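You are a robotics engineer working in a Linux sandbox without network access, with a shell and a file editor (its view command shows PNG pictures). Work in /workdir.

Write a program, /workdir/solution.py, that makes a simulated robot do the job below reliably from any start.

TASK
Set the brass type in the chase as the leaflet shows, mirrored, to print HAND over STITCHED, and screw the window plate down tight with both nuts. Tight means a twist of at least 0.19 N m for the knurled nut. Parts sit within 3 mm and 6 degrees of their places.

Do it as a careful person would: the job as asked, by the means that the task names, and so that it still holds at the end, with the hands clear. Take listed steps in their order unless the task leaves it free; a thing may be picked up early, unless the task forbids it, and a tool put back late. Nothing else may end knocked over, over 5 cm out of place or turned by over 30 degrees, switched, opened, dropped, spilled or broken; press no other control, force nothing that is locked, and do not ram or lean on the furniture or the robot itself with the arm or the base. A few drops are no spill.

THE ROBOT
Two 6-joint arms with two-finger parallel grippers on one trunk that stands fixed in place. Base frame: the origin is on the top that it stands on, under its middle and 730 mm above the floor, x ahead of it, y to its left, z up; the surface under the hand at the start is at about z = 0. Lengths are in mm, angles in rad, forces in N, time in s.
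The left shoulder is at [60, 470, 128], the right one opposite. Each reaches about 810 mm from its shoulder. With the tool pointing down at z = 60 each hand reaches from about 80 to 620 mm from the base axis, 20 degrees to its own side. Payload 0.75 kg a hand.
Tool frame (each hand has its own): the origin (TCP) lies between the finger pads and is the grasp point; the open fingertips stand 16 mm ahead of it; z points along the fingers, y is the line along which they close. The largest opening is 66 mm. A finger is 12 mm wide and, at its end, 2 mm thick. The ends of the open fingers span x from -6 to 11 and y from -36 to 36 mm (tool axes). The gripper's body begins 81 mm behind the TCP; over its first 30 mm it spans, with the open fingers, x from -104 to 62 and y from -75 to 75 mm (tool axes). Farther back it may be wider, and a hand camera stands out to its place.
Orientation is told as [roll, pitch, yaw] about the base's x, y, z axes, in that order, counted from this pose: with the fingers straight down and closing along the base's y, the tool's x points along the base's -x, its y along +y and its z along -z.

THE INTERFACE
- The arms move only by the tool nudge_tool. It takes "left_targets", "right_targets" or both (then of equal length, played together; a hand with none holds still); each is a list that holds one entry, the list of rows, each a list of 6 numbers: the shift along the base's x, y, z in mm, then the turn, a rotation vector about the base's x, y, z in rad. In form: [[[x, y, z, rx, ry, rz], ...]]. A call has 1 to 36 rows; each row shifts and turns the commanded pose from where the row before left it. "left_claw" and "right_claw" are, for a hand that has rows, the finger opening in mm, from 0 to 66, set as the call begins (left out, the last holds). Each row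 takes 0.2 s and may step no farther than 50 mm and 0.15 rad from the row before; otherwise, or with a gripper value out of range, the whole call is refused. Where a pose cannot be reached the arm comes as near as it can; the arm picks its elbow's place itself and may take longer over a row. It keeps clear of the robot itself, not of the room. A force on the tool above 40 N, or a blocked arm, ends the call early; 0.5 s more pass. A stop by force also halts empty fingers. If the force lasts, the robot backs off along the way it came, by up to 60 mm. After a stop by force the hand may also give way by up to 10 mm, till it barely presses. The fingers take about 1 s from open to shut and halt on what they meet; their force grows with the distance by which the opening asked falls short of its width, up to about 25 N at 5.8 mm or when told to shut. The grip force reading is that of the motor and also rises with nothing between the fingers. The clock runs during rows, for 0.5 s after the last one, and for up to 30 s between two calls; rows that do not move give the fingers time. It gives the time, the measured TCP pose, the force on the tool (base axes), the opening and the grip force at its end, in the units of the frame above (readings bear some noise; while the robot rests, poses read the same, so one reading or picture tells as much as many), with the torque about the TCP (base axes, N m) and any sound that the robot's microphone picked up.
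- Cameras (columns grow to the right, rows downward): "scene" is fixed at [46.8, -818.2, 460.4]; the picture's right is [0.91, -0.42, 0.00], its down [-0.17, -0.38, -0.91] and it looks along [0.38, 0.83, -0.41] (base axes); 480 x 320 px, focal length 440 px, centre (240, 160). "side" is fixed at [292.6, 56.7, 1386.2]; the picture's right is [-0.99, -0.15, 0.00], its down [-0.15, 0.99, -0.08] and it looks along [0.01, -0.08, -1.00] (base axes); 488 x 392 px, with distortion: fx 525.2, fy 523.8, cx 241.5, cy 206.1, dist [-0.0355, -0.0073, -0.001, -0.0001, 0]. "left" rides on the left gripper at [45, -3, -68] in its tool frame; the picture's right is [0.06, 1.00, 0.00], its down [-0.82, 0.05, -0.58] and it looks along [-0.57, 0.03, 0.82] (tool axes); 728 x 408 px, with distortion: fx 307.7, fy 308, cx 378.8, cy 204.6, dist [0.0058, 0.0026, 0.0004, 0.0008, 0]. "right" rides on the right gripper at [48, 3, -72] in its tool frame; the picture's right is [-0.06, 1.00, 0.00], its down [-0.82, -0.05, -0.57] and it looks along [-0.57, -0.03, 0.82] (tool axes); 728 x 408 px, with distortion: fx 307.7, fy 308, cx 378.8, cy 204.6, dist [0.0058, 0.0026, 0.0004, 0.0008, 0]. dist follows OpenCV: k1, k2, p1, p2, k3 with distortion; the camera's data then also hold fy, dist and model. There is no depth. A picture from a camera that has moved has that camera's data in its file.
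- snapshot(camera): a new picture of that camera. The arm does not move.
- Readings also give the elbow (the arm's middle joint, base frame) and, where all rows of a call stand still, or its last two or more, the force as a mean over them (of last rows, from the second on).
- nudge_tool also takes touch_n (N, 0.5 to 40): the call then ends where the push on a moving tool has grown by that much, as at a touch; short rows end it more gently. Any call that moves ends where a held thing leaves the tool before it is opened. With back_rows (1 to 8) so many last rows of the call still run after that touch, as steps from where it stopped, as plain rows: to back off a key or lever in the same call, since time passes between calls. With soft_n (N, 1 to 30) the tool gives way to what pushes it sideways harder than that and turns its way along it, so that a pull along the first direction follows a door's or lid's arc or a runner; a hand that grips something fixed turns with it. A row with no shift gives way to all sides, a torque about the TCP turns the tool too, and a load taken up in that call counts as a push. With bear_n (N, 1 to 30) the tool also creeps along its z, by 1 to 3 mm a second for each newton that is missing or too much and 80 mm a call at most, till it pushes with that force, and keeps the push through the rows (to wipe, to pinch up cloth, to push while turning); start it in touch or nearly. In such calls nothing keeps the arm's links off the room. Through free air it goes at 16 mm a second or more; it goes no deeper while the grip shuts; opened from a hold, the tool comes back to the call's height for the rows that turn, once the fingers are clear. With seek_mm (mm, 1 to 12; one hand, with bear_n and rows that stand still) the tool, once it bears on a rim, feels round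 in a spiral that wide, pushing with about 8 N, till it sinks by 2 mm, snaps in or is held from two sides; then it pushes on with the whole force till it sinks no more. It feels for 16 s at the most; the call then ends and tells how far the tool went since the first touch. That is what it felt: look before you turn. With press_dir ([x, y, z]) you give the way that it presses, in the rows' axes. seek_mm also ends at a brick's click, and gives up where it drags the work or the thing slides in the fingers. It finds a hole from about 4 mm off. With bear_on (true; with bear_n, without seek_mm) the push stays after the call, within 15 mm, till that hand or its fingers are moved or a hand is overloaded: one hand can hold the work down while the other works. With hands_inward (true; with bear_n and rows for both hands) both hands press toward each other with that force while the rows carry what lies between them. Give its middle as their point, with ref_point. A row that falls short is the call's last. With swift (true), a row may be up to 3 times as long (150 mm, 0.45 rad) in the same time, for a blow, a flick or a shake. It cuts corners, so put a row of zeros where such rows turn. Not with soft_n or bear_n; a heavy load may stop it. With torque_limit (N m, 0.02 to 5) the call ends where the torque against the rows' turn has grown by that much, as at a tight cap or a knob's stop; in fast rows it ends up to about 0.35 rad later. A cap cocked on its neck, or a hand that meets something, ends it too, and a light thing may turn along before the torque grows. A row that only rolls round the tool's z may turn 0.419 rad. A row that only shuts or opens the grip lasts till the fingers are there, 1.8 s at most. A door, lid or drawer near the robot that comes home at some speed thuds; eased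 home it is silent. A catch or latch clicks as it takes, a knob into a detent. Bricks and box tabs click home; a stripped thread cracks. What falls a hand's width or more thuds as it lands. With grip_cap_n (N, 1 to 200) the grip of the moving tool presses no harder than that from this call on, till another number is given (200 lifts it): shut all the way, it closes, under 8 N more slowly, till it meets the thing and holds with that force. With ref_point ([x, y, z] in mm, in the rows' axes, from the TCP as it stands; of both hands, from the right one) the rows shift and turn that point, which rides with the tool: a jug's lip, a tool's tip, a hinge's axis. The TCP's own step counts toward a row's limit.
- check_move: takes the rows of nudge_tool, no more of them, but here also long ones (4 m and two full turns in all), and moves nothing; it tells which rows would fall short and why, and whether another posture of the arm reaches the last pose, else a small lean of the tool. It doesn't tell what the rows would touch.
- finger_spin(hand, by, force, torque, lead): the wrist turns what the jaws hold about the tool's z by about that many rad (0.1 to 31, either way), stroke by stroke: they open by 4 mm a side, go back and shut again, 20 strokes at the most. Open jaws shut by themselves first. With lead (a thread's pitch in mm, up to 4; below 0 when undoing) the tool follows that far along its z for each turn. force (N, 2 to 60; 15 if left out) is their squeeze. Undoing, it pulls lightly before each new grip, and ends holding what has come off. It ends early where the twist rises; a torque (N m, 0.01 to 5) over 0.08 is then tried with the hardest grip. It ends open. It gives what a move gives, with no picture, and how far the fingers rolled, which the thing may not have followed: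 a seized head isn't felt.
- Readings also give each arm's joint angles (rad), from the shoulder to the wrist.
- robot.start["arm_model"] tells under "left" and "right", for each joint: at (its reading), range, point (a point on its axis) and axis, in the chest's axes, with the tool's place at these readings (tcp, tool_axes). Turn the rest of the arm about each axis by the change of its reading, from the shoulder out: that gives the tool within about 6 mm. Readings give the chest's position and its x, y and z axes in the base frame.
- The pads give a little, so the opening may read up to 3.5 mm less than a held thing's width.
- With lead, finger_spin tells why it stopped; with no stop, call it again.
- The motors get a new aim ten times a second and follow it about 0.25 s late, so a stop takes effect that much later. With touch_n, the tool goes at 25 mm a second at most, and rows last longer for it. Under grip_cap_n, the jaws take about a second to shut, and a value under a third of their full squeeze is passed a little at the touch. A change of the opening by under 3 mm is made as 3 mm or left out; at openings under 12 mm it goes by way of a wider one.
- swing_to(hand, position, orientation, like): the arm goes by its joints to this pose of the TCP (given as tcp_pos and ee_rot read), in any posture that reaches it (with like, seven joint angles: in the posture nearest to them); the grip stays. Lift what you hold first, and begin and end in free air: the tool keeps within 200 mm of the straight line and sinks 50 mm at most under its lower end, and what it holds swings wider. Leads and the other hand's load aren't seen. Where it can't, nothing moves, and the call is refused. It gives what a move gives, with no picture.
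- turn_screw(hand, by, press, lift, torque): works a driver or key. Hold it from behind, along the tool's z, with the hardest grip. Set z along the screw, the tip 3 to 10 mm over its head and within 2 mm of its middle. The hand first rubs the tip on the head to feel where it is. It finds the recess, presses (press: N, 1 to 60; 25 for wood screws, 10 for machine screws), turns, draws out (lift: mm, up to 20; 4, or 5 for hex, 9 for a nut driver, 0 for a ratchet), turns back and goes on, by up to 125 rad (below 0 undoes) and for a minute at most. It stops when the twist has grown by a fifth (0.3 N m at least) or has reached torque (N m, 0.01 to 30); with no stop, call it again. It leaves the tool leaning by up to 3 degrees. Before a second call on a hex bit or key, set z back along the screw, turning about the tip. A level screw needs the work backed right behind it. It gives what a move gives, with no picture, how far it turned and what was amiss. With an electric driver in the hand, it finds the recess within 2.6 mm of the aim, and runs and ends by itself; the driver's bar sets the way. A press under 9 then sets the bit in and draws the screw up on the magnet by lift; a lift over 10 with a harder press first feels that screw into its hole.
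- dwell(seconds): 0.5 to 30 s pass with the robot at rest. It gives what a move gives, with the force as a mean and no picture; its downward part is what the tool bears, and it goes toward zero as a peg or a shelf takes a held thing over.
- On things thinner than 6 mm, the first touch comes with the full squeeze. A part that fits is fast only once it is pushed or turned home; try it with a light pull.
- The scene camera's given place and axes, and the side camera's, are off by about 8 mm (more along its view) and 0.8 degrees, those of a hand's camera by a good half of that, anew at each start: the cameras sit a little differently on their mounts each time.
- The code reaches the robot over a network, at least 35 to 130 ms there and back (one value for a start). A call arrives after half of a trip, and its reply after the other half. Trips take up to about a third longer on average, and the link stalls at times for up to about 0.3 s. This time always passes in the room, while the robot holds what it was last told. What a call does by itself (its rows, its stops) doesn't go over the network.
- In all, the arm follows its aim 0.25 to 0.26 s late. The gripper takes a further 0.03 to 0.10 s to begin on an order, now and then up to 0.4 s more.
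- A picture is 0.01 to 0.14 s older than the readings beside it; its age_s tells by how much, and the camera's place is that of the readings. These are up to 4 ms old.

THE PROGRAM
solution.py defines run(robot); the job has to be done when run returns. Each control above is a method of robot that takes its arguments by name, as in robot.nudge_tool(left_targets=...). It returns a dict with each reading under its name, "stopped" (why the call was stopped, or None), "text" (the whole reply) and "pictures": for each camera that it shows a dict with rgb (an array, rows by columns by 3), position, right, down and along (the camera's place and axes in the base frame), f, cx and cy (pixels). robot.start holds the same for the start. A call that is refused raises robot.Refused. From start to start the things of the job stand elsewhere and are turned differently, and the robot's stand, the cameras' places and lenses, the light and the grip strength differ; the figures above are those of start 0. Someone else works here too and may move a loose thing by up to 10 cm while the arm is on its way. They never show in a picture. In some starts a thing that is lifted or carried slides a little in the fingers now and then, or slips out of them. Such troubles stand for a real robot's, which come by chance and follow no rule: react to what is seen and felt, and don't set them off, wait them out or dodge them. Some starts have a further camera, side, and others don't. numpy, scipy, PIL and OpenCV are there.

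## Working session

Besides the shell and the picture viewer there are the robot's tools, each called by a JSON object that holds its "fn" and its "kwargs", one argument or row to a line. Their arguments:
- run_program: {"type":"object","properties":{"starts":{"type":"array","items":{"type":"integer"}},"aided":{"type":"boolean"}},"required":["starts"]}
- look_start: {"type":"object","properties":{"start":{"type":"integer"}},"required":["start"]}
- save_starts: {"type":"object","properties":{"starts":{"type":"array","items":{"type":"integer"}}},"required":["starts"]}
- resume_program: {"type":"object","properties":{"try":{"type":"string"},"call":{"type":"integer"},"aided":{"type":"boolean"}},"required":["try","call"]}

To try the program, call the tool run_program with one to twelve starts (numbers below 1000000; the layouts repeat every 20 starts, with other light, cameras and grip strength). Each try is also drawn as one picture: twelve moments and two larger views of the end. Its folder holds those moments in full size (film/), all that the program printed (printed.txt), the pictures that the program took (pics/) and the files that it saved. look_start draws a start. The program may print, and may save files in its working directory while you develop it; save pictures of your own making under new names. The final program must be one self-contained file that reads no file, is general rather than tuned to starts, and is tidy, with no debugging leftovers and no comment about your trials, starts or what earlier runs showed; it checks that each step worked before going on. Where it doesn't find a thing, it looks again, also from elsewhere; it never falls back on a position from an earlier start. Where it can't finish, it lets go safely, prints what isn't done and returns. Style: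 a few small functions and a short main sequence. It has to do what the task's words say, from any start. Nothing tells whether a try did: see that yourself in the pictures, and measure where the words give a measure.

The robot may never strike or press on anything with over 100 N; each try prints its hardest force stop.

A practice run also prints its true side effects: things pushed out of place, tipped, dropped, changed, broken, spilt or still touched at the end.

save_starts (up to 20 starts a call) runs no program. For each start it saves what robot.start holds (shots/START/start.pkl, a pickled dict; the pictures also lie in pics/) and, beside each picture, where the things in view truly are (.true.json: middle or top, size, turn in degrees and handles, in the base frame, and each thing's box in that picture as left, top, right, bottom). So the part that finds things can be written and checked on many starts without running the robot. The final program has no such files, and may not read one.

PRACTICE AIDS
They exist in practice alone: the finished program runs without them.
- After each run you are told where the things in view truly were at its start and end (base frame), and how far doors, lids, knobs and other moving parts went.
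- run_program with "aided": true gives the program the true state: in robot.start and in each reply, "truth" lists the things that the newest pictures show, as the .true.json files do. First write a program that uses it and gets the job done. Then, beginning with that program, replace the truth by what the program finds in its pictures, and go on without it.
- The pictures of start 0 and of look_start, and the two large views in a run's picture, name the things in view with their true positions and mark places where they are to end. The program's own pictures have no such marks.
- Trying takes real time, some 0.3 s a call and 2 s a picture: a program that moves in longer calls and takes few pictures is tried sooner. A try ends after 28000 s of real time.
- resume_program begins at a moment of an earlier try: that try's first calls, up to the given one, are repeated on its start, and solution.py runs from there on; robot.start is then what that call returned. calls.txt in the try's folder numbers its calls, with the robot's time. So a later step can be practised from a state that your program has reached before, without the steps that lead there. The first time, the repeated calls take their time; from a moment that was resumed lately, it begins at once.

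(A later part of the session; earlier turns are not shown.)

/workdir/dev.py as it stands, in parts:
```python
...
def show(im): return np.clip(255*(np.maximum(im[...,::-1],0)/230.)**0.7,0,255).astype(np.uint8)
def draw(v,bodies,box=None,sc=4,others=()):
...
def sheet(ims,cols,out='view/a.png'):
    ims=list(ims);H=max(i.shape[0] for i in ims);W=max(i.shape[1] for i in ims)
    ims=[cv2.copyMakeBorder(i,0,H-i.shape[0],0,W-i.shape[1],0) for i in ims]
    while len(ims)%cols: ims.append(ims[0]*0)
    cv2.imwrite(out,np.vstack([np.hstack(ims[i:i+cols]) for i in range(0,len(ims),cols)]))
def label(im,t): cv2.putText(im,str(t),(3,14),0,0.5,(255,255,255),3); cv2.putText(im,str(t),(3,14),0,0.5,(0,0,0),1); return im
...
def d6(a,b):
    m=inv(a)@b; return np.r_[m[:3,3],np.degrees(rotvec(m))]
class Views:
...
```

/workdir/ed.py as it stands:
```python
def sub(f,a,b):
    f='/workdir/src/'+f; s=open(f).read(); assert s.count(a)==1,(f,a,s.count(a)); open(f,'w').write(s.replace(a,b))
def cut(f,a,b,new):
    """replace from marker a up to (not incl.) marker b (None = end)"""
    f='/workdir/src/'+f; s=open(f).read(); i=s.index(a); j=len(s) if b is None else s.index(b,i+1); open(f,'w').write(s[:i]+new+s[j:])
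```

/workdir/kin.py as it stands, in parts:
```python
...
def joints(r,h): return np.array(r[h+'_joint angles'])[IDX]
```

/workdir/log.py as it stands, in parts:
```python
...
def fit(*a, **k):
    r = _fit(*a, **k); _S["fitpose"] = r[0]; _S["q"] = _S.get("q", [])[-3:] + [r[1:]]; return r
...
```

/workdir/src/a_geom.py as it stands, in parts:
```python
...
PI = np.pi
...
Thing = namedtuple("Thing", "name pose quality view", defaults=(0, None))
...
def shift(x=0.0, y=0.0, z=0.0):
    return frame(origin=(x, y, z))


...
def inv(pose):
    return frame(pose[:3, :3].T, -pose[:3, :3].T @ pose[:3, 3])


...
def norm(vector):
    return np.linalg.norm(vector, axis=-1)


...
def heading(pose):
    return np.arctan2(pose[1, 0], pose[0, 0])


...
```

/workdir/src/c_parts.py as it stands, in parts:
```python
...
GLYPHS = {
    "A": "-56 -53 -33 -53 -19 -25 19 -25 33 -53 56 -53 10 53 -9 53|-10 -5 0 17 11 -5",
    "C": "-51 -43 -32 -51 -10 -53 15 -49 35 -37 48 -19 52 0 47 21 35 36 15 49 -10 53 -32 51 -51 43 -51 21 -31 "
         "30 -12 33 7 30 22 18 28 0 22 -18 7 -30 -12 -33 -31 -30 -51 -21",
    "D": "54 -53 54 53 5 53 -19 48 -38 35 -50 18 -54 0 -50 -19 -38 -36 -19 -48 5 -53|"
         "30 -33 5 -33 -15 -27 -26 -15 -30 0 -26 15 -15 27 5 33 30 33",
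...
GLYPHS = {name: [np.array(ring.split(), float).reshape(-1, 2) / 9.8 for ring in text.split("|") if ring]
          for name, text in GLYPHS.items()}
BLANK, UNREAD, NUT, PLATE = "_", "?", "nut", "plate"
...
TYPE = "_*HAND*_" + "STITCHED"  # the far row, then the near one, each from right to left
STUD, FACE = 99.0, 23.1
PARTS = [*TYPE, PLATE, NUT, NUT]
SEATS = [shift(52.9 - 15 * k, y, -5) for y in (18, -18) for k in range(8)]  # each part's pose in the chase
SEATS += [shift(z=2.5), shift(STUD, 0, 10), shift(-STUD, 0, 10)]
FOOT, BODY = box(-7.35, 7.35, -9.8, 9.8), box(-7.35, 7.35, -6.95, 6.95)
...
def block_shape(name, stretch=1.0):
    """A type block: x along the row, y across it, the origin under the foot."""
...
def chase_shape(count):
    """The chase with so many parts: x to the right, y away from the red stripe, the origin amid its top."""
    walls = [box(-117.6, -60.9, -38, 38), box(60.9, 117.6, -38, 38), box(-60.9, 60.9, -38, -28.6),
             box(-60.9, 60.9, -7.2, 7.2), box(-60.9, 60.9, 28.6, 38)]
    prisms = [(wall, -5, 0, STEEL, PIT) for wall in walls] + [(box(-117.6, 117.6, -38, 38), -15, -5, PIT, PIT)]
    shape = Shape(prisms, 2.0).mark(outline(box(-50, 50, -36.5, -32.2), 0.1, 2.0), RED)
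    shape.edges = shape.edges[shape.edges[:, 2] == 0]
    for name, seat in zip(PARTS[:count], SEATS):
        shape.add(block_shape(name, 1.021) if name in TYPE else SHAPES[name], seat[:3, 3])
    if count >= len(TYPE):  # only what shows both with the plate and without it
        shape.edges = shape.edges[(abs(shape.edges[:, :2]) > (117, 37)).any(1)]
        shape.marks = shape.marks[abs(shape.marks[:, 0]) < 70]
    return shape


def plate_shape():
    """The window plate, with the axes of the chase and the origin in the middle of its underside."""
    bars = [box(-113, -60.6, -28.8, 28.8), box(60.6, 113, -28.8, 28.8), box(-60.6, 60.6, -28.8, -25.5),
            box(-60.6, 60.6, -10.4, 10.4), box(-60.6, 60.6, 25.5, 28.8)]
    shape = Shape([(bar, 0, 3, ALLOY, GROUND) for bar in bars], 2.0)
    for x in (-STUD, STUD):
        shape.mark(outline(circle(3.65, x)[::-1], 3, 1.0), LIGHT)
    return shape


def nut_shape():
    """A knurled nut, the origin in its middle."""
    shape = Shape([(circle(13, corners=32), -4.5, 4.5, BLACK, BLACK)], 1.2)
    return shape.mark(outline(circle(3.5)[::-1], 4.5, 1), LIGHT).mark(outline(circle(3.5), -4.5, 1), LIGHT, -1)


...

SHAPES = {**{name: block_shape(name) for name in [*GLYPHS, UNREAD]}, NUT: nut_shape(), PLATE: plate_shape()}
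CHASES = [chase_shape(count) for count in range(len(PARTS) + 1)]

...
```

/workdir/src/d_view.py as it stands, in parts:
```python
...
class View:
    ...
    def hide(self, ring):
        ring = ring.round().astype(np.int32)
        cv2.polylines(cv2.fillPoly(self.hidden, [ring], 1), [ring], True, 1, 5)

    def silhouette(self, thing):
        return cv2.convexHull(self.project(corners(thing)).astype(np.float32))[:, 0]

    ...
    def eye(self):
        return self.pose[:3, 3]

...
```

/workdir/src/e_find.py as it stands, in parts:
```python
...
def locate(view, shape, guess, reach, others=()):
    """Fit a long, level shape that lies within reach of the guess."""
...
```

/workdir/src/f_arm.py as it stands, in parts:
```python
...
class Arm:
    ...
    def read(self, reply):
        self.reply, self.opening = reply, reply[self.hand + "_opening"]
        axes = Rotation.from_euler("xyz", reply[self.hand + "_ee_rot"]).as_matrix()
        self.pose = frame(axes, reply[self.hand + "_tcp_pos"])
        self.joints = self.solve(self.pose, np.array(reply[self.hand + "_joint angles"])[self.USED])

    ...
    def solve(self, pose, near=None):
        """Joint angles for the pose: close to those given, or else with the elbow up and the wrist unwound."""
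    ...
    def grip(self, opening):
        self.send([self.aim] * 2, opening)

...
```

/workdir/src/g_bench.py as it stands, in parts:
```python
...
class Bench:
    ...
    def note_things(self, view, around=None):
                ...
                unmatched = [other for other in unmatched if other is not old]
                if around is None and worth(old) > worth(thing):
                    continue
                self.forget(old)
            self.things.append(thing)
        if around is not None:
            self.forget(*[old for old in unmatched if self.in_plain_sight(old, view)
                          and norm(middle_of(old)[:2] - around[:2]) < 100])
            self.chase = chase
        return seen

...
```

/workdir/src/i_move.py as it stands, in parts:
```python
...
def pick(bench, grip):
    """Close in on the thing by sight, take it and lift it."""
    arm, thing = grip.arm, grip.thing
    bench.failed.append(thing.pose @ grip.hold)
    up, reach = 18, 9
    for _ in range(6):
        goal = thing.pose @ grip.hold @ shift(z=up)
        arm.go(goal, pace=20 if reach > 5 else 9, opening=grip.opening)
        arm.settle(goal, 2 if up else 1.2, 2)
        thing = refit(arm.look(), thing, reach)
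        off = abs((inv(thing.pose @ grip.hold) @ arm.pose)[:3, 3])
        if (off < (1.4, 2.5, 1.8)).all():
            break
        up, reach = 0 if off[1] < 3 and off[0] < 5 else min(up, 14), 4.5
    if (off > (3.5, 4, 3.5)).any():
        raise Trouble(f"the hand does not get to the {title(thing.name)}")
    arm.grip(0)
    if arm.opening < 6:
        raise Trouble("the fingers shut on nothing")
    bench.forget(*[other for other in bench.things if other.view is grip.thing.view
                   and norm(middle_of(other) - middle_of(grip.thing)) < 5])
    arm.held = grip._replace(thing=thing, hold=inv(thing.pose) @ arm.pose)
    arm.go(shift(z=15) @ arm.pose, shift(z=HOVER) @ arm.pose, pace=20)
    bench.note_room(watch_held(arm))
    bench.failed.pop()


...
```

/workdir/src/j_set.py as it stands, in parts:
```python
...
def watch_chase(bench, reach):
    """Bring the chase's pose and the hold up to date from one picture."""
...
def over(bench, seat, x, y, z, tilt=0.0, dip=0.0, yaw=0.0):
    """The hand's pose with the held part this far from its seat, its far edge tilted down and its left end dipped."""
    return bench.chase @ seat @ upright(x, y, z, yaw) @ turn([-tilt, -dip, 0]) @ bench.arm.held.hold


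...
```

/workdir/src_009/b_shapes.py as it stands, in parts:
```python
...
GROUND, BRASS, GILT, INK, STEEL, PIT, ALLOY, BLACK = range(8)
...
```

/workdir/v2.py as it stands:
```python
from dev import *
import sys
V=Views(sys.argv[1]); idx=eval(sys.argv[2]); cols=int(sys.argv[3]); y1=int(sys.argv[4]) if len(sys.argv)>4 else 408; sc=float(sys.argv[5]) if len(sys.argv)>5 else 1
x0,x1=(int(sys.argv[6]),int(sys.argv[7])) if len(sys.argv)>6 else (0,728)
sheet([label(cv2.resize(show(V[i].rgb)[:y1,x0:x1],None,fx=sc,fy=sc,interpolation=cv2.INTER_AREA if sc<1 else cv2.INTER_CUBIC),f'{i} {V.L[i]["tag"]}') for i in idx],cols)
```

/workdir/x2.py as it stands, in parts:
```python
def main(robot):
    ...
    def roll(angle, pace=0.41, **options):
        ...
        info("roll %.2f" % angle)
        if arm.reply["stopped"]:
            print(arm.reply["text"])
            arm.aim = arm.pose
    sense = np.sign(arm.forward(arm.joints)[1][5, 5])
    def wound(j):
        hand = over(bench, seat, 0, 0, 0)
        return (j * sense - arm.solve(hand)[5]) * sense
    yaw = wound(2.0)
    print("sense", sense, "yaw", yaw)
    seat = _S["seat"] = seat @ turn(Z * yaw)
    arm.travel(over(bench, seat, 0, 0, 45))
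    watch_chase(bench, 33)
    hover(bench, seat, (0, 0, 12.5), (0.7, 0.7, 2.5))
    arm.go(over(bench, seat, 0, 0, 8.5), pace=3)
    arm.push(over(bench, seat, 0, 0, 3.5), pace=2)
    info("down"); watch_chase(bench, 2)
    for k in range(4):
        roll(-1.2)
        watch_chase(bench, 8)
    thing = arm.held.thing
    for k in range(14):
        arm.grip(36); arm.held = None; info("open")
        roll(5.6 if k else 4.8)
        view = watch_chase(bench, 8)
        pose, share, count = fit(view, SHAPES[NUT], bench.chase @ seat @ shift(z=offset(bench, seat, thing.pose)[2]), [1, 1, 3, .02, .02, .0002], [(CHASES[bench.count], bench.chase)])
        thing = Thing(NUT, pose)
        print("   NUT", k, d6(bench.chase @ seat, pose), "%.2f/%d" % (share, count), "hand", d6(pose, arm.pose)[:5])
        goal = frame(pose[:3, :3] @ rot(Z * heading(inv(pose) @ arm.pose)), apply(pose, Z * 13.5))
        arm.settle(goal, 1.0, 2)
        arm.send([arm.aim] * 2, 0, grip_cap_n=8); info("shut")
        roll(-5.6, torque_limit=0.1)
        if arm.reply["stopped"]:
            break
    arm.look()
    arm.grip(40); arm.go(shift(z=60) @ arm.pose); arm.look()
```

View /workdir/view/a.png

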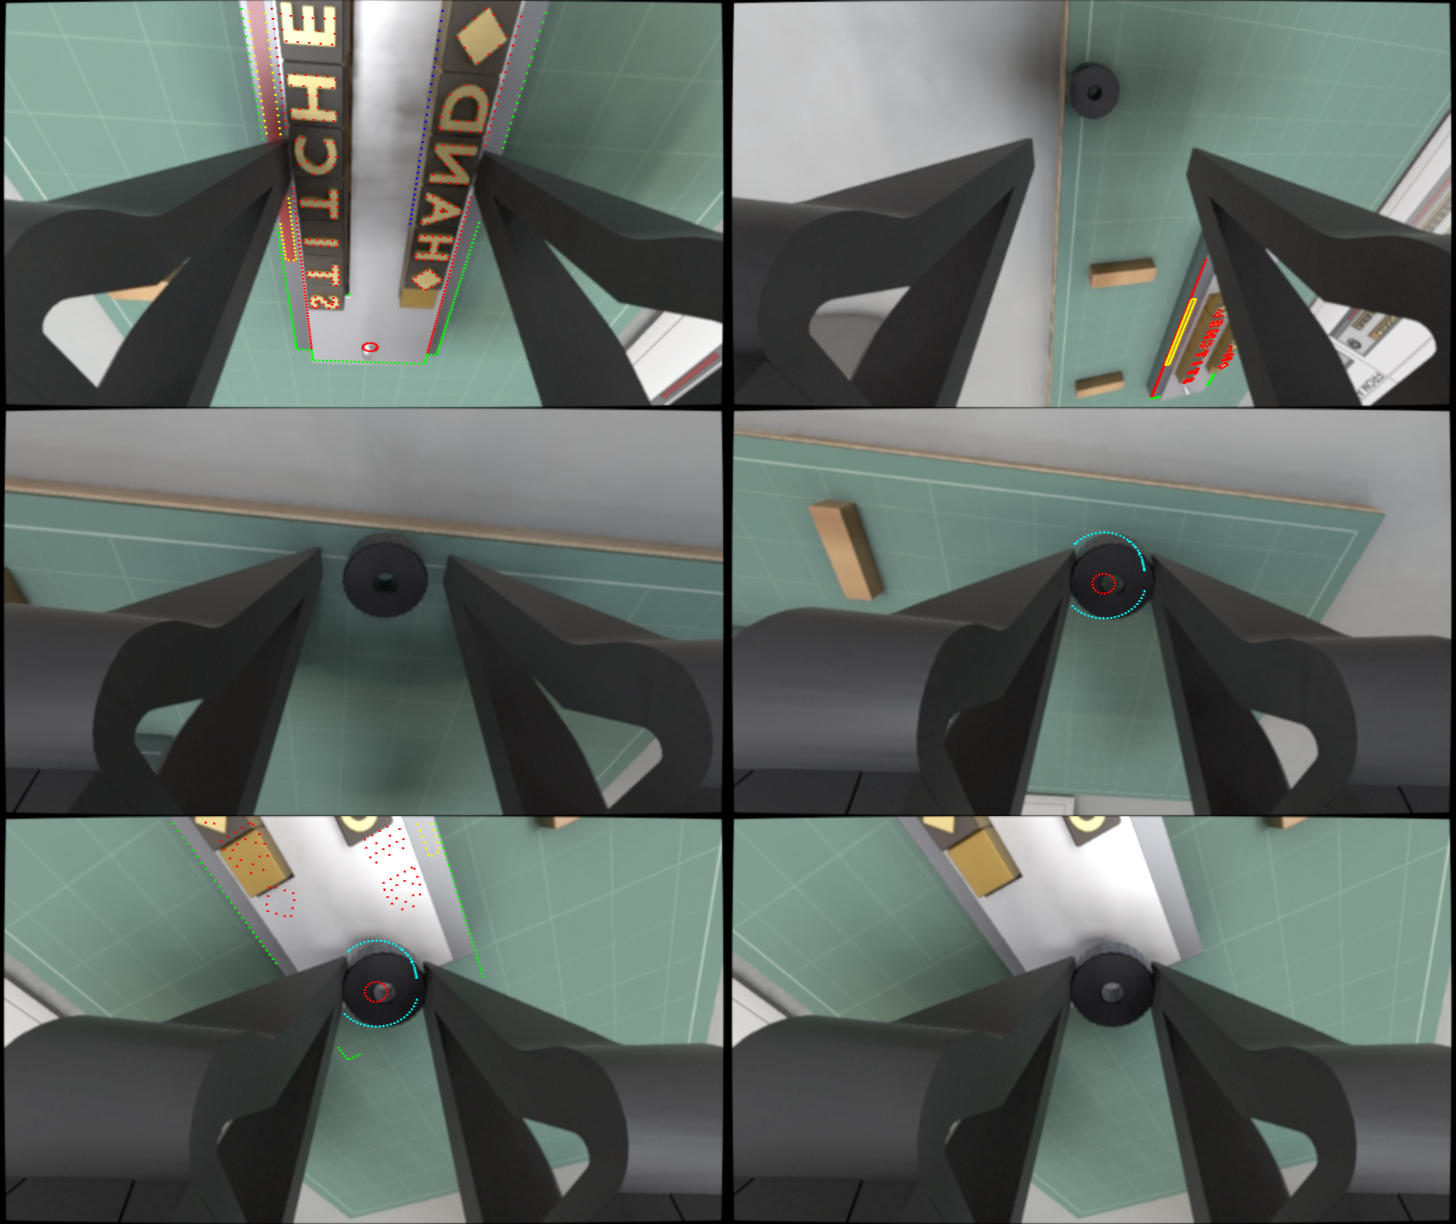

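```bash
cd /workdir && python3 - <<'EOF'
from ed import *
sub('c_parts.py','''    if count >= len(TYPE):  # only what shows both with the plate and without it
        shape.edges = shape.edges[(abs(shape.edges[:, :2]) > (117, 37)).any(1)]
        shape.marks = shape.marks[abs(shape.marks[:, 0]) < 70]
''','''    if count == len(TYPE):  # only what shows both with the plate and without it
        shape.edges = shape.edges[(abs(shape.edges[:, :2]) > (117, 37)).any(1)]
    shape.marks = shape.marks[abs(shape.marks[:, 0]) < 70]
''')
sub('c_parts.py',"SEATS += [shift(z=2.5), shift(STUD, 0, 10), shift(-STUD, 0, 10)]","SEATS += [shift(z=2.7), shift(STUD, 0, 10.2), shift(-STUD, 0, 10.2)]")
sub('g_bench.py','''            self.chase = chase
        return seen''','''            self.chase = chase if norm(chase[:2, 3] - self.chase[:2, 3]) > 20 else self.chase
        return seen''')
sub('i_move.py','''    arm.held = grip._replace(thing=thing, hold=inv(thing.pose) @ arm.pose)''','''    centring = shift(y=-(inv(thing.pose @ grip.hold) @ arm.pose)[1, 3])
    arm.held = grip._replace(thing=thing, hold=inv(thing.pose) @ arm.pose @ centring)''')
s=open('x2.py').read()
s=s.replace('''    yaw = wound(2.0)
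''','''    h = heading(arm.held.hold)
    yaw = max((PI / 2 - h, -PI / 2 - h), key=lambda yaw: arm.solve(over(bench, seat, 0, 0, 0, yaw=yaw))[5])
''').replace('''    for k in range(4):
        roll(-1.2)
        watch_chase(bench, 8)''','''    start = arm.joints[5]
    for k in range(2):
        roll(-PI / 2)
        watch_chase(bench, 8)''').replace('roll(5.6 if k else 4.8)','roll(start - arm.solve(arm.aim, arm.joints)[5])').replace('''roll(-5.6, torque_limit=0.1)''','''roll(-2.9 - start, torque_limit=0.1)''').replace('range(14)','range(8)')
open('x2.py','w').write(s)
EOF
./build.sh log.py res.py x2.py
```

```text
1543 solution.py
```

{"fn": "resume_program", "kwargs": {
  "try": "011_start3",
  "call": 519,
  "aided": true
}}

```text
start 3: the program ran to its end; ended at 722 s after 82 calls; force stops 0; side effects: stamp nut is still touched; picture: runs/016_start3/film.png
truly, at the start (base frame, mm): type chase middle [302.0, -2.0, 29.0], turned -90.0 degrees; letter a block middle [299.0, 296.0, 27.0], turned 116.0 degrees; letter c block middle [242.0, 278.0, 27.0], turned -12.0 degrees; letter d block middle [426.0, 1.0, 27.0], turned -55.0 degrees; letter d block middle [387.0, 212.0, 27.0], turned -133.0 degrees; letter e block middle [366.0, 253.0, 27.0], turned -3.0 degrees; letter h block middle [386.0, 319.0, 27.0], turned -171.0 degrees; letter h block middle [428.0, 80.0, 27.0], turned -45.0 degrees; letter i block middle [433.0, 123.0, 27.0], turned -24.0 degrees; letter n block middle [412.0, -208.0, 27.0], turned -90.0 degrees; letter s block middle [244.0, -184.0, 27.0], turned -154.0 degrees; letter t block middle [284.0, -278.0, 27.0], turned 159.0 degrees; letter t block middle [432.0, -313.0, 27.0], turned 18.0 degrees;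 blank spacing block middle [376.0, -15.0, 25.0], turned 118.0 degrees; blank spacing block middle [425.0, -124.0, 25.0], turned 63.0 degrees; lozenge block middle [383.0, -305.0, 27.0], turned -128.0 degrees
truly, at the end (base frame, mm): type chase middle [302.0, -3.0, 29.0], turned -90.0 degrees; letter a block middle [319.0, -11.0, 37.0], turned -90.0 degrees; letter c block middle [284.0, 4.0, 37.0], turned -90.0 degrees; letter d block middle [320.0, 18.0, 37.0], turned -90.0 degrees; letter d block middle [284.0, 50.0, 37.0], turned -91.0 degrees; letter e block middle [284.0, 33.0, 37.0], turned -91.0 degrees; letter h block middle [284.0, 19.0, 37.0], turned 90.0 degrees; letter h block middle [319.0, -26.0, 37.0], turned -90.0 degrees; letter i block middle [283.0, -26.0, 37.0], turned -90.0 degrees; letter n block middle [320.0, 4.0, 37.0], turned -90.0 degrees; letter s block middle [283.0, -56.0, 37.0], turned 90.0 degrees; letter t block middle [283.0, -41.0, 37.0], turned -90.0 degrees; letter t block middle [283.0, -11.0, 37.0], turned -90.0 degrees; blank spacing block middle [320.0, 49.0, 35.0], turned 89.0 degrees; blank spacing block middle [319.0, -56.0, 35.0], turned -90.0 degrees; lozenge block middle [320.0, 33.0, 37.0], turned 89.0 degrees
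 0.85/291 C [296.6  -5.4  37.1 -92.1] F [0 1 0]
    v8 [-1.8  2.3 21.6 -9.4 -1.   0.2] q 0.56 0.87/285 C [296.6  -5.1  37.2 -92.2] F [-5  8 -2]
    v9 [-2.6  0.4  1.9  0.9  0.2 -0.3] q 0.65 0.50/211 C [297.3  -6.8  35.3 -91.8] F [ 4 -6 -2]
    v10 None q 0.00 0.74/359 C [293.3  -5.7  35.6 -92.5] F [ 0  0 -3]
   IN PLACE True [ 0.9 -0.1  0.5 -0.4  1.  -0.3] q 0.68/202
  sight v11 nut [149 207  15  61] 1.00 -> nut [ 161  204   24 -177] 0.99
  sight v12 nut [ 161  204   24 -177] 0.99 -> nut [154 213  16   2] 0.94
  sight v13 nut [154 213  16   2] 0.94 -> nut [157 206  19   2] 1.00
  pick left cost 0.03 direct 1 lean None op 40 hold [ 0.5 -0.  13.5  0.  -0.  -0. ]
   held v16 op 23.6 off [-0.5 -0.1 -0.3  0.3  1.5  0.2]
[[-3.1  3.1]
 [-1.8  1.2]
 [ 0.   3.1]
 [-3.1  3.1]
 [-1.8  2.2]
 [-3.1  3.1]]
sense 1.0 yaw 1.567650520332484
    v17 [ 3.8  0.9 39.2 -0.5  1.3 -1.2] q 0.64 0.56/346 C [293.   -6.4  40.1 -91.3] F [-2  3 -1]
    v18 [-1.7 -2.4 13.7  0.3  0.4 -0.1] q 0.67 0.57/289 C [295.3  -4.7  39.5 -91. ] F [-4  4  0]
    v19 [ 0.5 -1.  12.6  0.   0.   0. ] q 0.69 0.59/283 C [295.3  -4.2  39.4 -90.9] F [-2  4  0]
    v20 [ 0.9  0.6 11.9  0.   0.3  0.4] q 0.69 0.57/261 C [295.9  -4.3  39.3 -90.9] F [-2  3  0]
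    v21 [ 1.6 -0.6 15.1 -0.2 -0.1 -0. ] q 0.66 0.58/272 C [295.4  -4.6  39.9 -90.9] F [ 0  0 -3]
    v22 [-0.5 -0.2 14.2  0.  -0.2  0.3] q 0.64 0.59/287 C [295.5  -4.4  39.3 -90.9] F [ 3 -4 -1]
    down t 718.5 j6 0.911 aim 0.908 op 23.6 F [-0.7, 0.6, 6.9] M [0.17, 0.07, -0.04] pos [297.1  94.8  62.9] | None []
    v23 [-1.6 -1.6  5.3 -0.1 -0.2 -0.2] q 0.70 0.54/256 C [296.   -3.9  39.2 -90.9] F [-1  1  7]
    roll -1.57 t 720.1 j6 -0.645 aim -0.662 op 23.6 F [-1.5, 1.0, 9.2] M [0.03, 0.01, 0.04] pos [296.3  93.5  63.2] | None []
    v24 [ -2.4  -8.2   0.7   5.4   5.7 -89.1] q 0.64 0.69/558 C [295.   -4.7  38.3 -91.2] F [-2  1  9]
    roll -1.57 t 722.3 j6 -2.228 aim -2.233 op 23.6 F [0.9, -0.3, 8.7] M [0.12, -0.03, 0.01] pos [296.8  94.2  62.7] | None []
Traceback (most recent call last):
  File "solution.py", line 1463, in run
    try: globals().get("main", _run)(robot)
         ~~~~~~~~~~~~~~~~~~~~~~~~~~~^^^^^^^
  File "solution.py", line 1527, in main
    watch_chase(bench, 8)
    ~~~~~~~~~~~^^^^^^^^^^
  File "solution.py", line 1435, in w
    r = f(*a, **k)
  File "solution.py", line 1255, in watch_chase
    raise ChaseLost("the chase is not where it was")
<run_path>.ChaseLost: the chase is not where it was
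END t=722 calls 52 views 26 real 185 cpu 12
```

```bash
cd /workdir && cut -c1-220 runs/016_start3/printed.txt | sed -n '8,150p'
```

```text
    v7 [ -4.8   0.1  17.8 -10.4  -0.3  -0.1] q 0.51 0.85/291 C [296.6  -5.4  37.1 -92.1] F [0 1 0]
    v8 [-1.8  2.3 21.6 -9.4 -1.   0.2] q 0.56 0.87/285 C [296.6  -5.1  37.2 -92.2] F [-5  8 -2]
    v9 [-2.6  0.4  1.9  0.9  0.2 -0.3] q 0.65 0.50/211 C [297.3  -6.8  35.3 -91.8] F [ 4 -6 -2]
    v10 None q 0.00 0.74/359 C [293.3  -5.7  35.6 -92.5] F [ 0  0 -3]
   IN PLACE True [ 0.9 -0.1  0.5 -0.4  1.  -0.3] q 0.68/202
  sight v11 nut [149 207  15  61] 1.00 -> nut [ 161  204   24 -177] 0.99
  sight v12 nut [ 161  204   24 -177] 0.99 -> nut [154 213  16   2] 0.94
  sight v13 nut [154 213  16   2] 0.94 -> nut [157 206  19   2] 1.00
  pick left cost 0.03 direct 1 lean None op 40 hold [ 0.5 -0.  13.5  0.  -0.  -0. ]
   held v16 op 23.6 off [-0.5 -0.1 -0.3  0.3  1.5  0.2]
[[-3.1  3.1]
 [-1.8  1.2]
 [ 0.   3.1]
 [-3.1  3.1]
 [-1.8  2.2]
 [-3.1  3.1]]
sense 1.0 yaw 1.567650520332484
    v17 [ 3.8  0.9 39.2 -0.5  1.3 -1.2] q 0.64 0.56/346 C [293.   -6.4  40.1 -91.3] F [-2  3 -1]
    v18 [-1.7 -2.4 13.7  0.3  0.4 -0.1] q 0.67 0.57/289 C [295.3  -4.7  39.5 -91. ] F [-4  4  0]
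    v19 [ 0.5 -1.  12.6  0.   0.   0. ] q 0.69 0.59/283 C [295.3  -4.2  39.4 -90.9] F [-2  4  0]
    v20 [ 0.9  0.6 11.9  0.   0.3  0.4] q 0.69 0.57/261 C [295.9  -4.3  39.3 -90.9] F [-2  3  0]
    v21 [ 1.6 -0.6 15.1 -0.2 -0.1 -0. ] q 0.66 0.58/272 C [295.4  -4.6  39.9 -90.9] F [ 0  0 -3]
    v22 [-0.5 -0.2 14.2  0.  -0.2  0.3] q 0.64 0.59/287 C [295.5  -4.4  39.3 -90.9] F [ 3 -4 -1]
    down t 718.5 j6 0.911 aim 0.908 op 23.6 F [-0.7, 0.6, 6.9] M [0.17, 0.07, -0.04] pos [297.1  94.8  62.9] | None []
    v23 [-1.6 -1.6  5.3 -0.1 -0.2 -0.2] q 0.70 0.54/256 C [296.   -3.9  39.2 -90.9] F [-1  1  7]
    roll -1.57 t 720.1 j6 -0.645 aim -0.662 op 23.6 F [-1.5, 1.0, 9.2] M [0.03, 0.01, 0.04] pos [296.3  93.5  63.2] | None []
    v24 [ -2.4  -8.2   0.7   5.4   5.7 -89.1] q 0.64 0.69/558 C [295.   -4.7  38.3 -91.2] F [-2  1  9]
    roll -1.57 t 722.3 j6 -2.228 aim -2.233 op 23.6 F [0.9, -0.3, 8.7] M [0.12, -0.03, 0.01] pos [296.8  94.2  62.7] | None []
Traceback (most recent call last):
  File "solution.py", line 1463, in run
    try: globals().get("main", _run)(robot)
         ~~~~~~~~~~~~~~~~~~~~~~~~~~~^^^^^^^
  File "solution.py", line 1527, in main
    watch_chase(bench, 8)
    ~~~~~~~~~~~^^^^^^^^^^
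  File "solution.py", line 1435, in w
    r = f(*a, **k)
  File "solution.py", line 1255, in watch_chase
    raise ChaseLost("the chase is not where it was")
<run_path>.ChaseLost: the chase is not where it was
END t=722 calls 52 views 26 real 185 cpu 12
```

```bash
cd /workdir && cat > z1.py <<'EOF'
from dev import *
import sys
V=Views(sys.argv[1])
ims=[]
for i in eval(sys.argv[2]):
    v=V[i]; l=V.L[min(i+1,len(V)-1)]; c=l['chase']; held=[(SHAPES[l['held'][0]],v.hand@inv(l['held'][1]))] if l['held'] else []
    print(i,[x for x in v.l['truth'] if 'plate' in x['name'] or 'nut' in x['name']])
    ims.append(label(draw(v,[(CHASES[l['count']],c)]+held,(120,0,640,260),2.8),i))
sheet(ims,1)
EOF
python3 z1.py 016 "[22,23,24]"
```

```text
22 []
23 []
24 []
```

View /workdir/view/a.png

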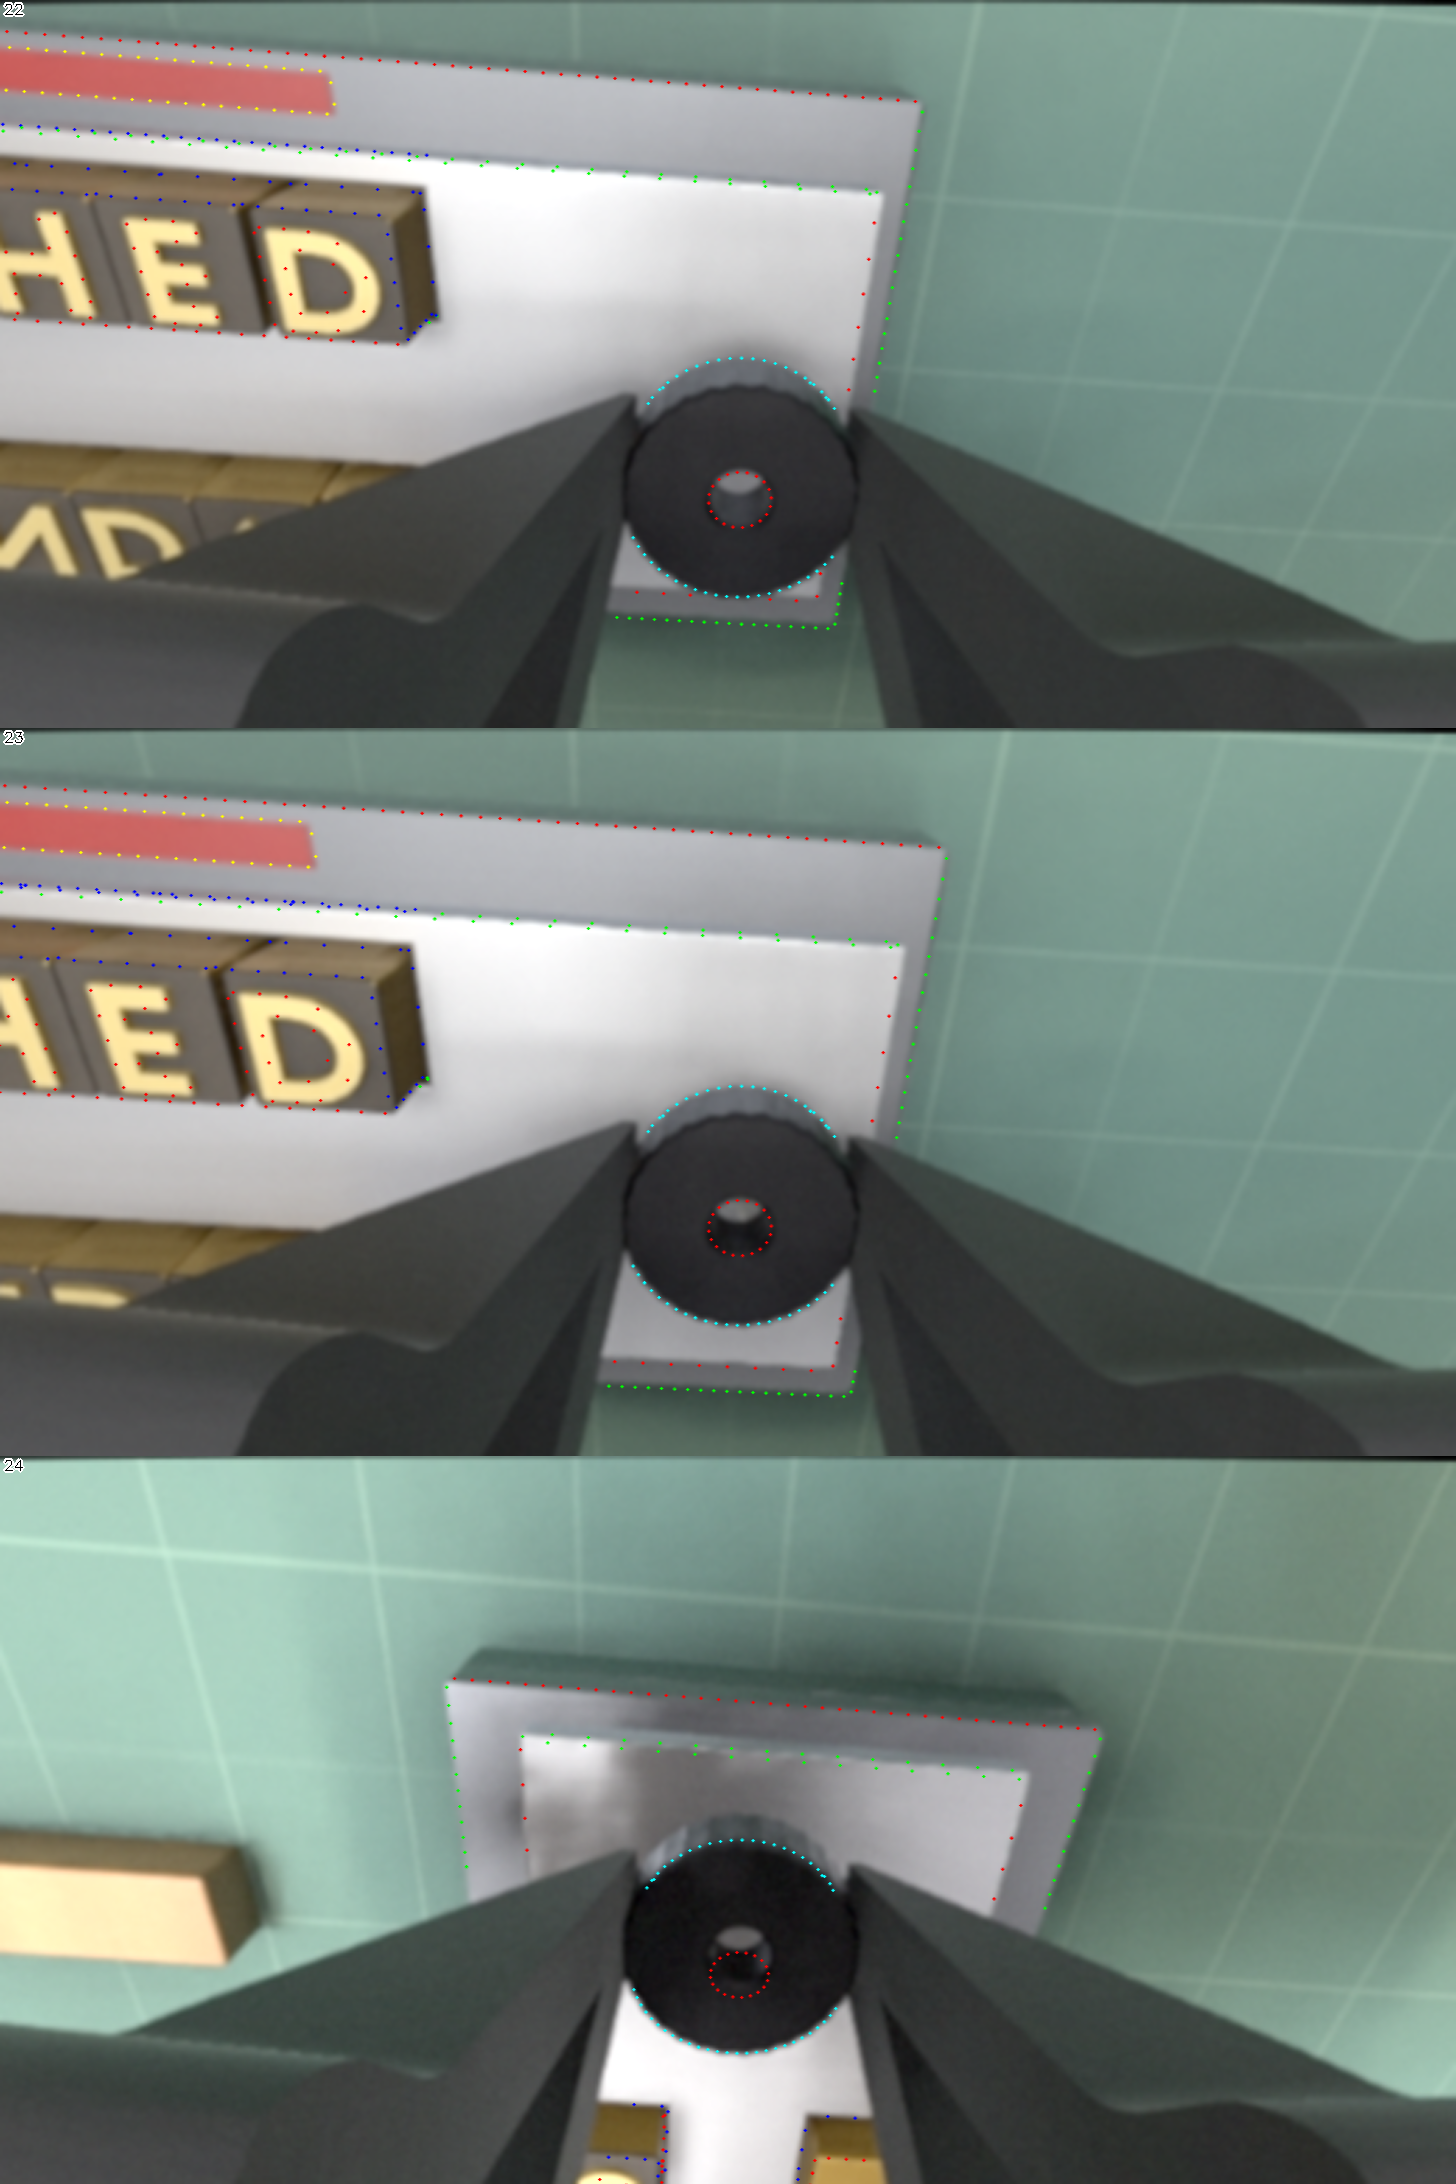

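```bash
cd /workdir && python3 - <<'EOF'
from ed import *
sub('c_parts.py','def plate_shape():','def plate_shape(sides):')
sub('c_parts.py','ALLOY, GROUND) for bar','ALLOY, sides) for bar')
sub('c_parts.py','def nut_shape():','def nut_shape(sides):')
sub('c_parts.py','-4.5, 4.5, BLACK, BLACK)','-4.5, 4.5, BLACK, sides)')
sub('c_parts.py','''SHAPES = {**{name: block_shape(name) for name in [*GLYPHS, UNREAD]}, NUT: nut_shape(), PLATE: plate_shape()}
''','''# Polished sides mirror what is around them, so the parts look different when loose and when mounted.
SHAPES = {**{name: block_shape(name) for name in [*GLYPHS, UNREAD]}, NUT: nut_shape(BLACK), PLATE: plate_shape(GROUND)}
MOUNTED = {**{name: block_shape(name, 1.021) for name in GLYPHS}, NUT: nut_shape(STEEL), PLATE: plate_shape(STEEL)}
''')
sub('c_parts.py','block_shape(name, 1.021) if name in TYPE else SHAPES[name], seat','MOUNTED[name], seat')
EOF
cat > z2.py <<'EOF'
from dev import *
V=Views('016')
for i in range(17,26):
    v=V[i]; c=v.l['chase']; held=[(SHAPES[NUT],v.hand@inv(V.L[18]['held'][1]))]
    v.hide(v.silhouette(Thing(NUT,held[0][1])))
    r=locate(v,CHASES[17],c,8,held); v=V[i]
    p=fit(v,MOUNTED[NUT],held[0][1],[1,1,1,.02,.02,.0002],[(CHASES[17],r[0])])
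    print(i,d6(c,r[0]),'%.2f %d'%r[1:],d6(r[0]@SEATS[18],held[0][1])[:3],d6(r[0]@SEATS[18],p[0])[:3],'%.2f %d'%p[1:])
EOF
python3 z2.py; python3 v2.py 016 "[25]" 1
```

```text
17 [ 1.06 -0.56  4.45  1.36  0.83  1.13] 0.74 378 [-0.83  3.89 39.23] [-0.89  3.82 39.1 ] 0.73 61
18 [-1.81  2.32 -0.34  0.44 -0.23  0.29] 0.61 299 [ 2.49 -1.61 13.62] [ 2.45 -1.82 13.79] 0.76 65
19 [-0.49 -0.08 -0.08  0.26  0.09  0.05] 0.71 296 [ 1.1   0.67 12.4 ] [ 1.05  0.46 12.56] 0.74 64
20 [ 0.08  0.63 -0.04 -0.03 -0.07  0.06] 0.71 271 [-0.51  1.02 11.72] [-0.55  0.84 11.86] 0.76 65
21 [ 0.27 -0.56  0.65  0.21  0.   -0.05] 0.73 287 [ 0.63  1.76 14.94] [ 0.6   1.56 15.09] 0.76 65
22 [-0.19  0.09 -0.54 -0.15 -0.13  0.  ] 0.58 297 [ 0.26 -0.42 14.21] [ 0.23 -0.62 14.36] 0.74 64
23 [-0.44  0.54 -0.03 -0.33 -0.27  0.07] 0.58 272 [ 1.62 -1.42  5.36] [ 1.58 -1.65  5.57] 0.77 66
24 [ 0.71 -1.01 -1.02 -1.12  0.2  -0.34] 0.71 559 [ 3.33 -2.89  5.73] [ 3.12 -2.89  5.96] 0.68 57
25 [-1.01 -1.32 -0.16 -1.21  0.55 -0.87] 0.56 164 [ 2.52 -3.88  4.71] [ 2.59 -3.96  4.98] 0.49 42
```

View /workdir/view/a.png

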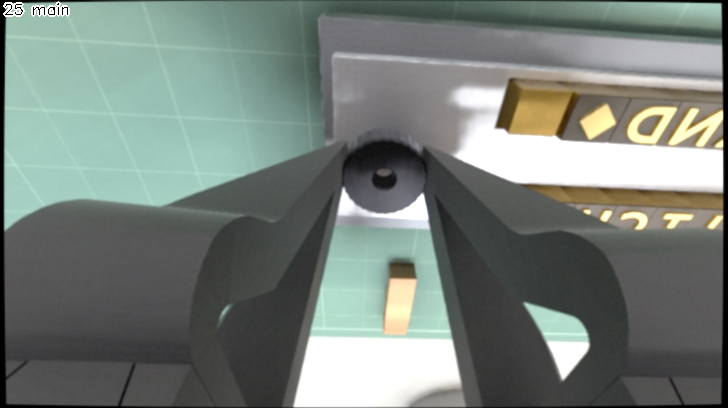

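```bash
cd /workdir && cat > z2.py <<'EOF'
from dev import *
V=Views('016')
for i in (13,15,16,22,24): print(i,[(x['name'],x['centre']) for x in V.L[i]['truth']])
for i in (16,22,24):
    v=V[i]; print(V.L[i]['op'], V.L[i]['held'] and d6(np.eye(4),V.L[i]['held'][1]))
def crop(v,b,s): return cv2.resize(show(v.rgb*1.6)[b[1]:b[3],b[0]:b[2]],None,fx=s,fy=s,interpolation=cv2.INTER_CUBIC)
sheet([crop(V[i],(325,115,445,225),6) for i in (15,16,22,23,24,25)],2)
EOF
python3 z2.py
```

```text
13 [('type chase', [302.0, -3.0, 29.0]), ('letter a block', [319.0, -11.0, 37.0]), ('letter c block', [284.0, 4.0, 37.0]), ('letter d block', [320.0, 18.0, 37.0]), ('letter d block', [284.0, 50.0, 37.0]), ('letter e block', [284.0, 33.0, 37.0]), ('letter h block', [284.0, 19.0, 37.0]), ('letter h block', [319.0, -26.0, 37.0]), ('letter i block', [283.0, -26.0, 37.0]), ('letter n block', [320.0, 4.0, 37.0]), ('letter s block', [283.0, -56.0, 37.0]), ('letter t block', [283.0, -41.0, 37.0]), ('letter t block', [283.0, -11.0, 37.0]), ('blank spacing block', [320.0, 49.0, 35.0]), ('blank spacing block', [319.0, -56.0, 35.0]), ('lozenge block', [320.0, 33.0, 37.0])]
15 [('type chase', [302.0, -3.0, 29.0]), ('letter a block', [319.0, -11.0, 37.0]), ('letter c block', [284.0, 4.0, 37.0]), ('letter d block', [320.0, 18.0, 37.0]), ('letter d block', [284.0, 50.0, 37.0]), ('letter e block', [284.0, 33.0, 37.0]), ('letter h block', [284.0, 19.0, 37.0]), ('letter h block', [319.0, -26.0, 37.0]), ('letter i block', [283.0, -26.0, 37.0]), ('letter n block', [320.0, 4.0, 37.0]), ('letter s block', [283.0, -56.0, 37.0]), ('letter t block', [283.0, -41.0, 37.0]), ('letter t block', [283.0, -11.0, 37.0]), ('blank spacing block', [320.0, 49.0, 35.0]), ('blank spacing block', [319.0, -56.0, 35.0]), ('lozenge block',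 [320.0, 33.0, 37.0])]
16 [('type chase', [302.0, -3.0, 29.0]), ('letter a block', [319.0, -11.0, 37.0]), ('letter c block', [284.0, 4.0, 37.0]), ('letter d block', [320.0, 18.0, 37.0]), ('letter d block', [284.0, 50.0, 37.0]), ('letter e block', [284.0, 33.0, 37.0]), ('letter h block', [284.0, 19.0, 37.0]), ('letter h block', [319.0, -26.0, 37.0]), ('letter i block', [283.0, -26.0, 37.0]), ('letter n block', [320.0, 4.0, 37.0]), ('letter s block', [283.0, -56.0, 37.0]), ('letter t block', [283.0, -41.0, 37.0]), ('letter t block', [283.0, -11.0, 37.0]), ('blank spacing block', [320.0, 49.0, 35.0]), ('blank spacing block', [319.0, -56.0, 35.0]), ('lozenge block', [320.0, 33.0, 37.0])]
22 [('type chase', [302.0, -3.0, 29.0]), ('letter a block', [319.0, -11.0, 37.0]), ('letter c block', [284.0, 4.0, 37.0]), ('letter d block', [320.0, 18.0, 37.0]), ('letter d block', [284.0, 50.0, 37.0]), ('letter e block', [284.0, 33.0, 37.0]), ('letter h block', [284.0, 19.0, 37.0]), ('letter h block', [319.0, -26.0, 37.0]), ('letter i block', [283.0, -26.0, 37.0]), ('letter n block', [320.0, 4.0, 37.0]), ('letter s block', [283.0, -56.0, 37.0]), ('letter t block', [283.0, -41.0, 37.0]), ('letter t block', [283.0, -11.0, 37.0]), ('blank spacing block', [320.0, 49.0, 35.0]), ('blank spacing block', [319.0, -56.0, 35.0]), ('lozenge block', [320.0, 33.0, 37.0])]
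24 [('type chase', [302.0, -3.0, 29.0]), ('letter a block', [319.0, -11.0, 37.0]), ('letter c block', [284.0, 4.0, 37.0]), ('letter d block', [320.0, 18.0, 37.0]), ('letter d block', [284.0, 50.0, 37.0]), ('letter e block', [284.0, 33.0, 37.0]), ('letter h block', [284.0, 19.0, 37.0]), ('letter h block', [319.0, -26.0, 37.0]), ('letter i block', [283.0, -26.0, 37.0]), ('letter n block', [320.0, 4.0, 37.0]), ('letter s block', [283.0, -56.0, 37.0]), ('letter t block', [283.0, -41.0, 37.0]), ('letter t block', [283.0, -11.0, 37.0]), ('blank spacing block', [320.0, 49.0, 35.0]), ('blank spacing block', [319.0, -56.0, 35.0]), ('lozenge block', [320.0, 33.0, 37.0])]
23.6 [-0.02 -0.   13.08  0.44  1.47  0.17]
23.6 [ 0.16 -0.14 13.15 -0.02  1.69  0.18]
23.6 [ 0.19 -0.15 13.1  -0.01  1.78  0.18]
```

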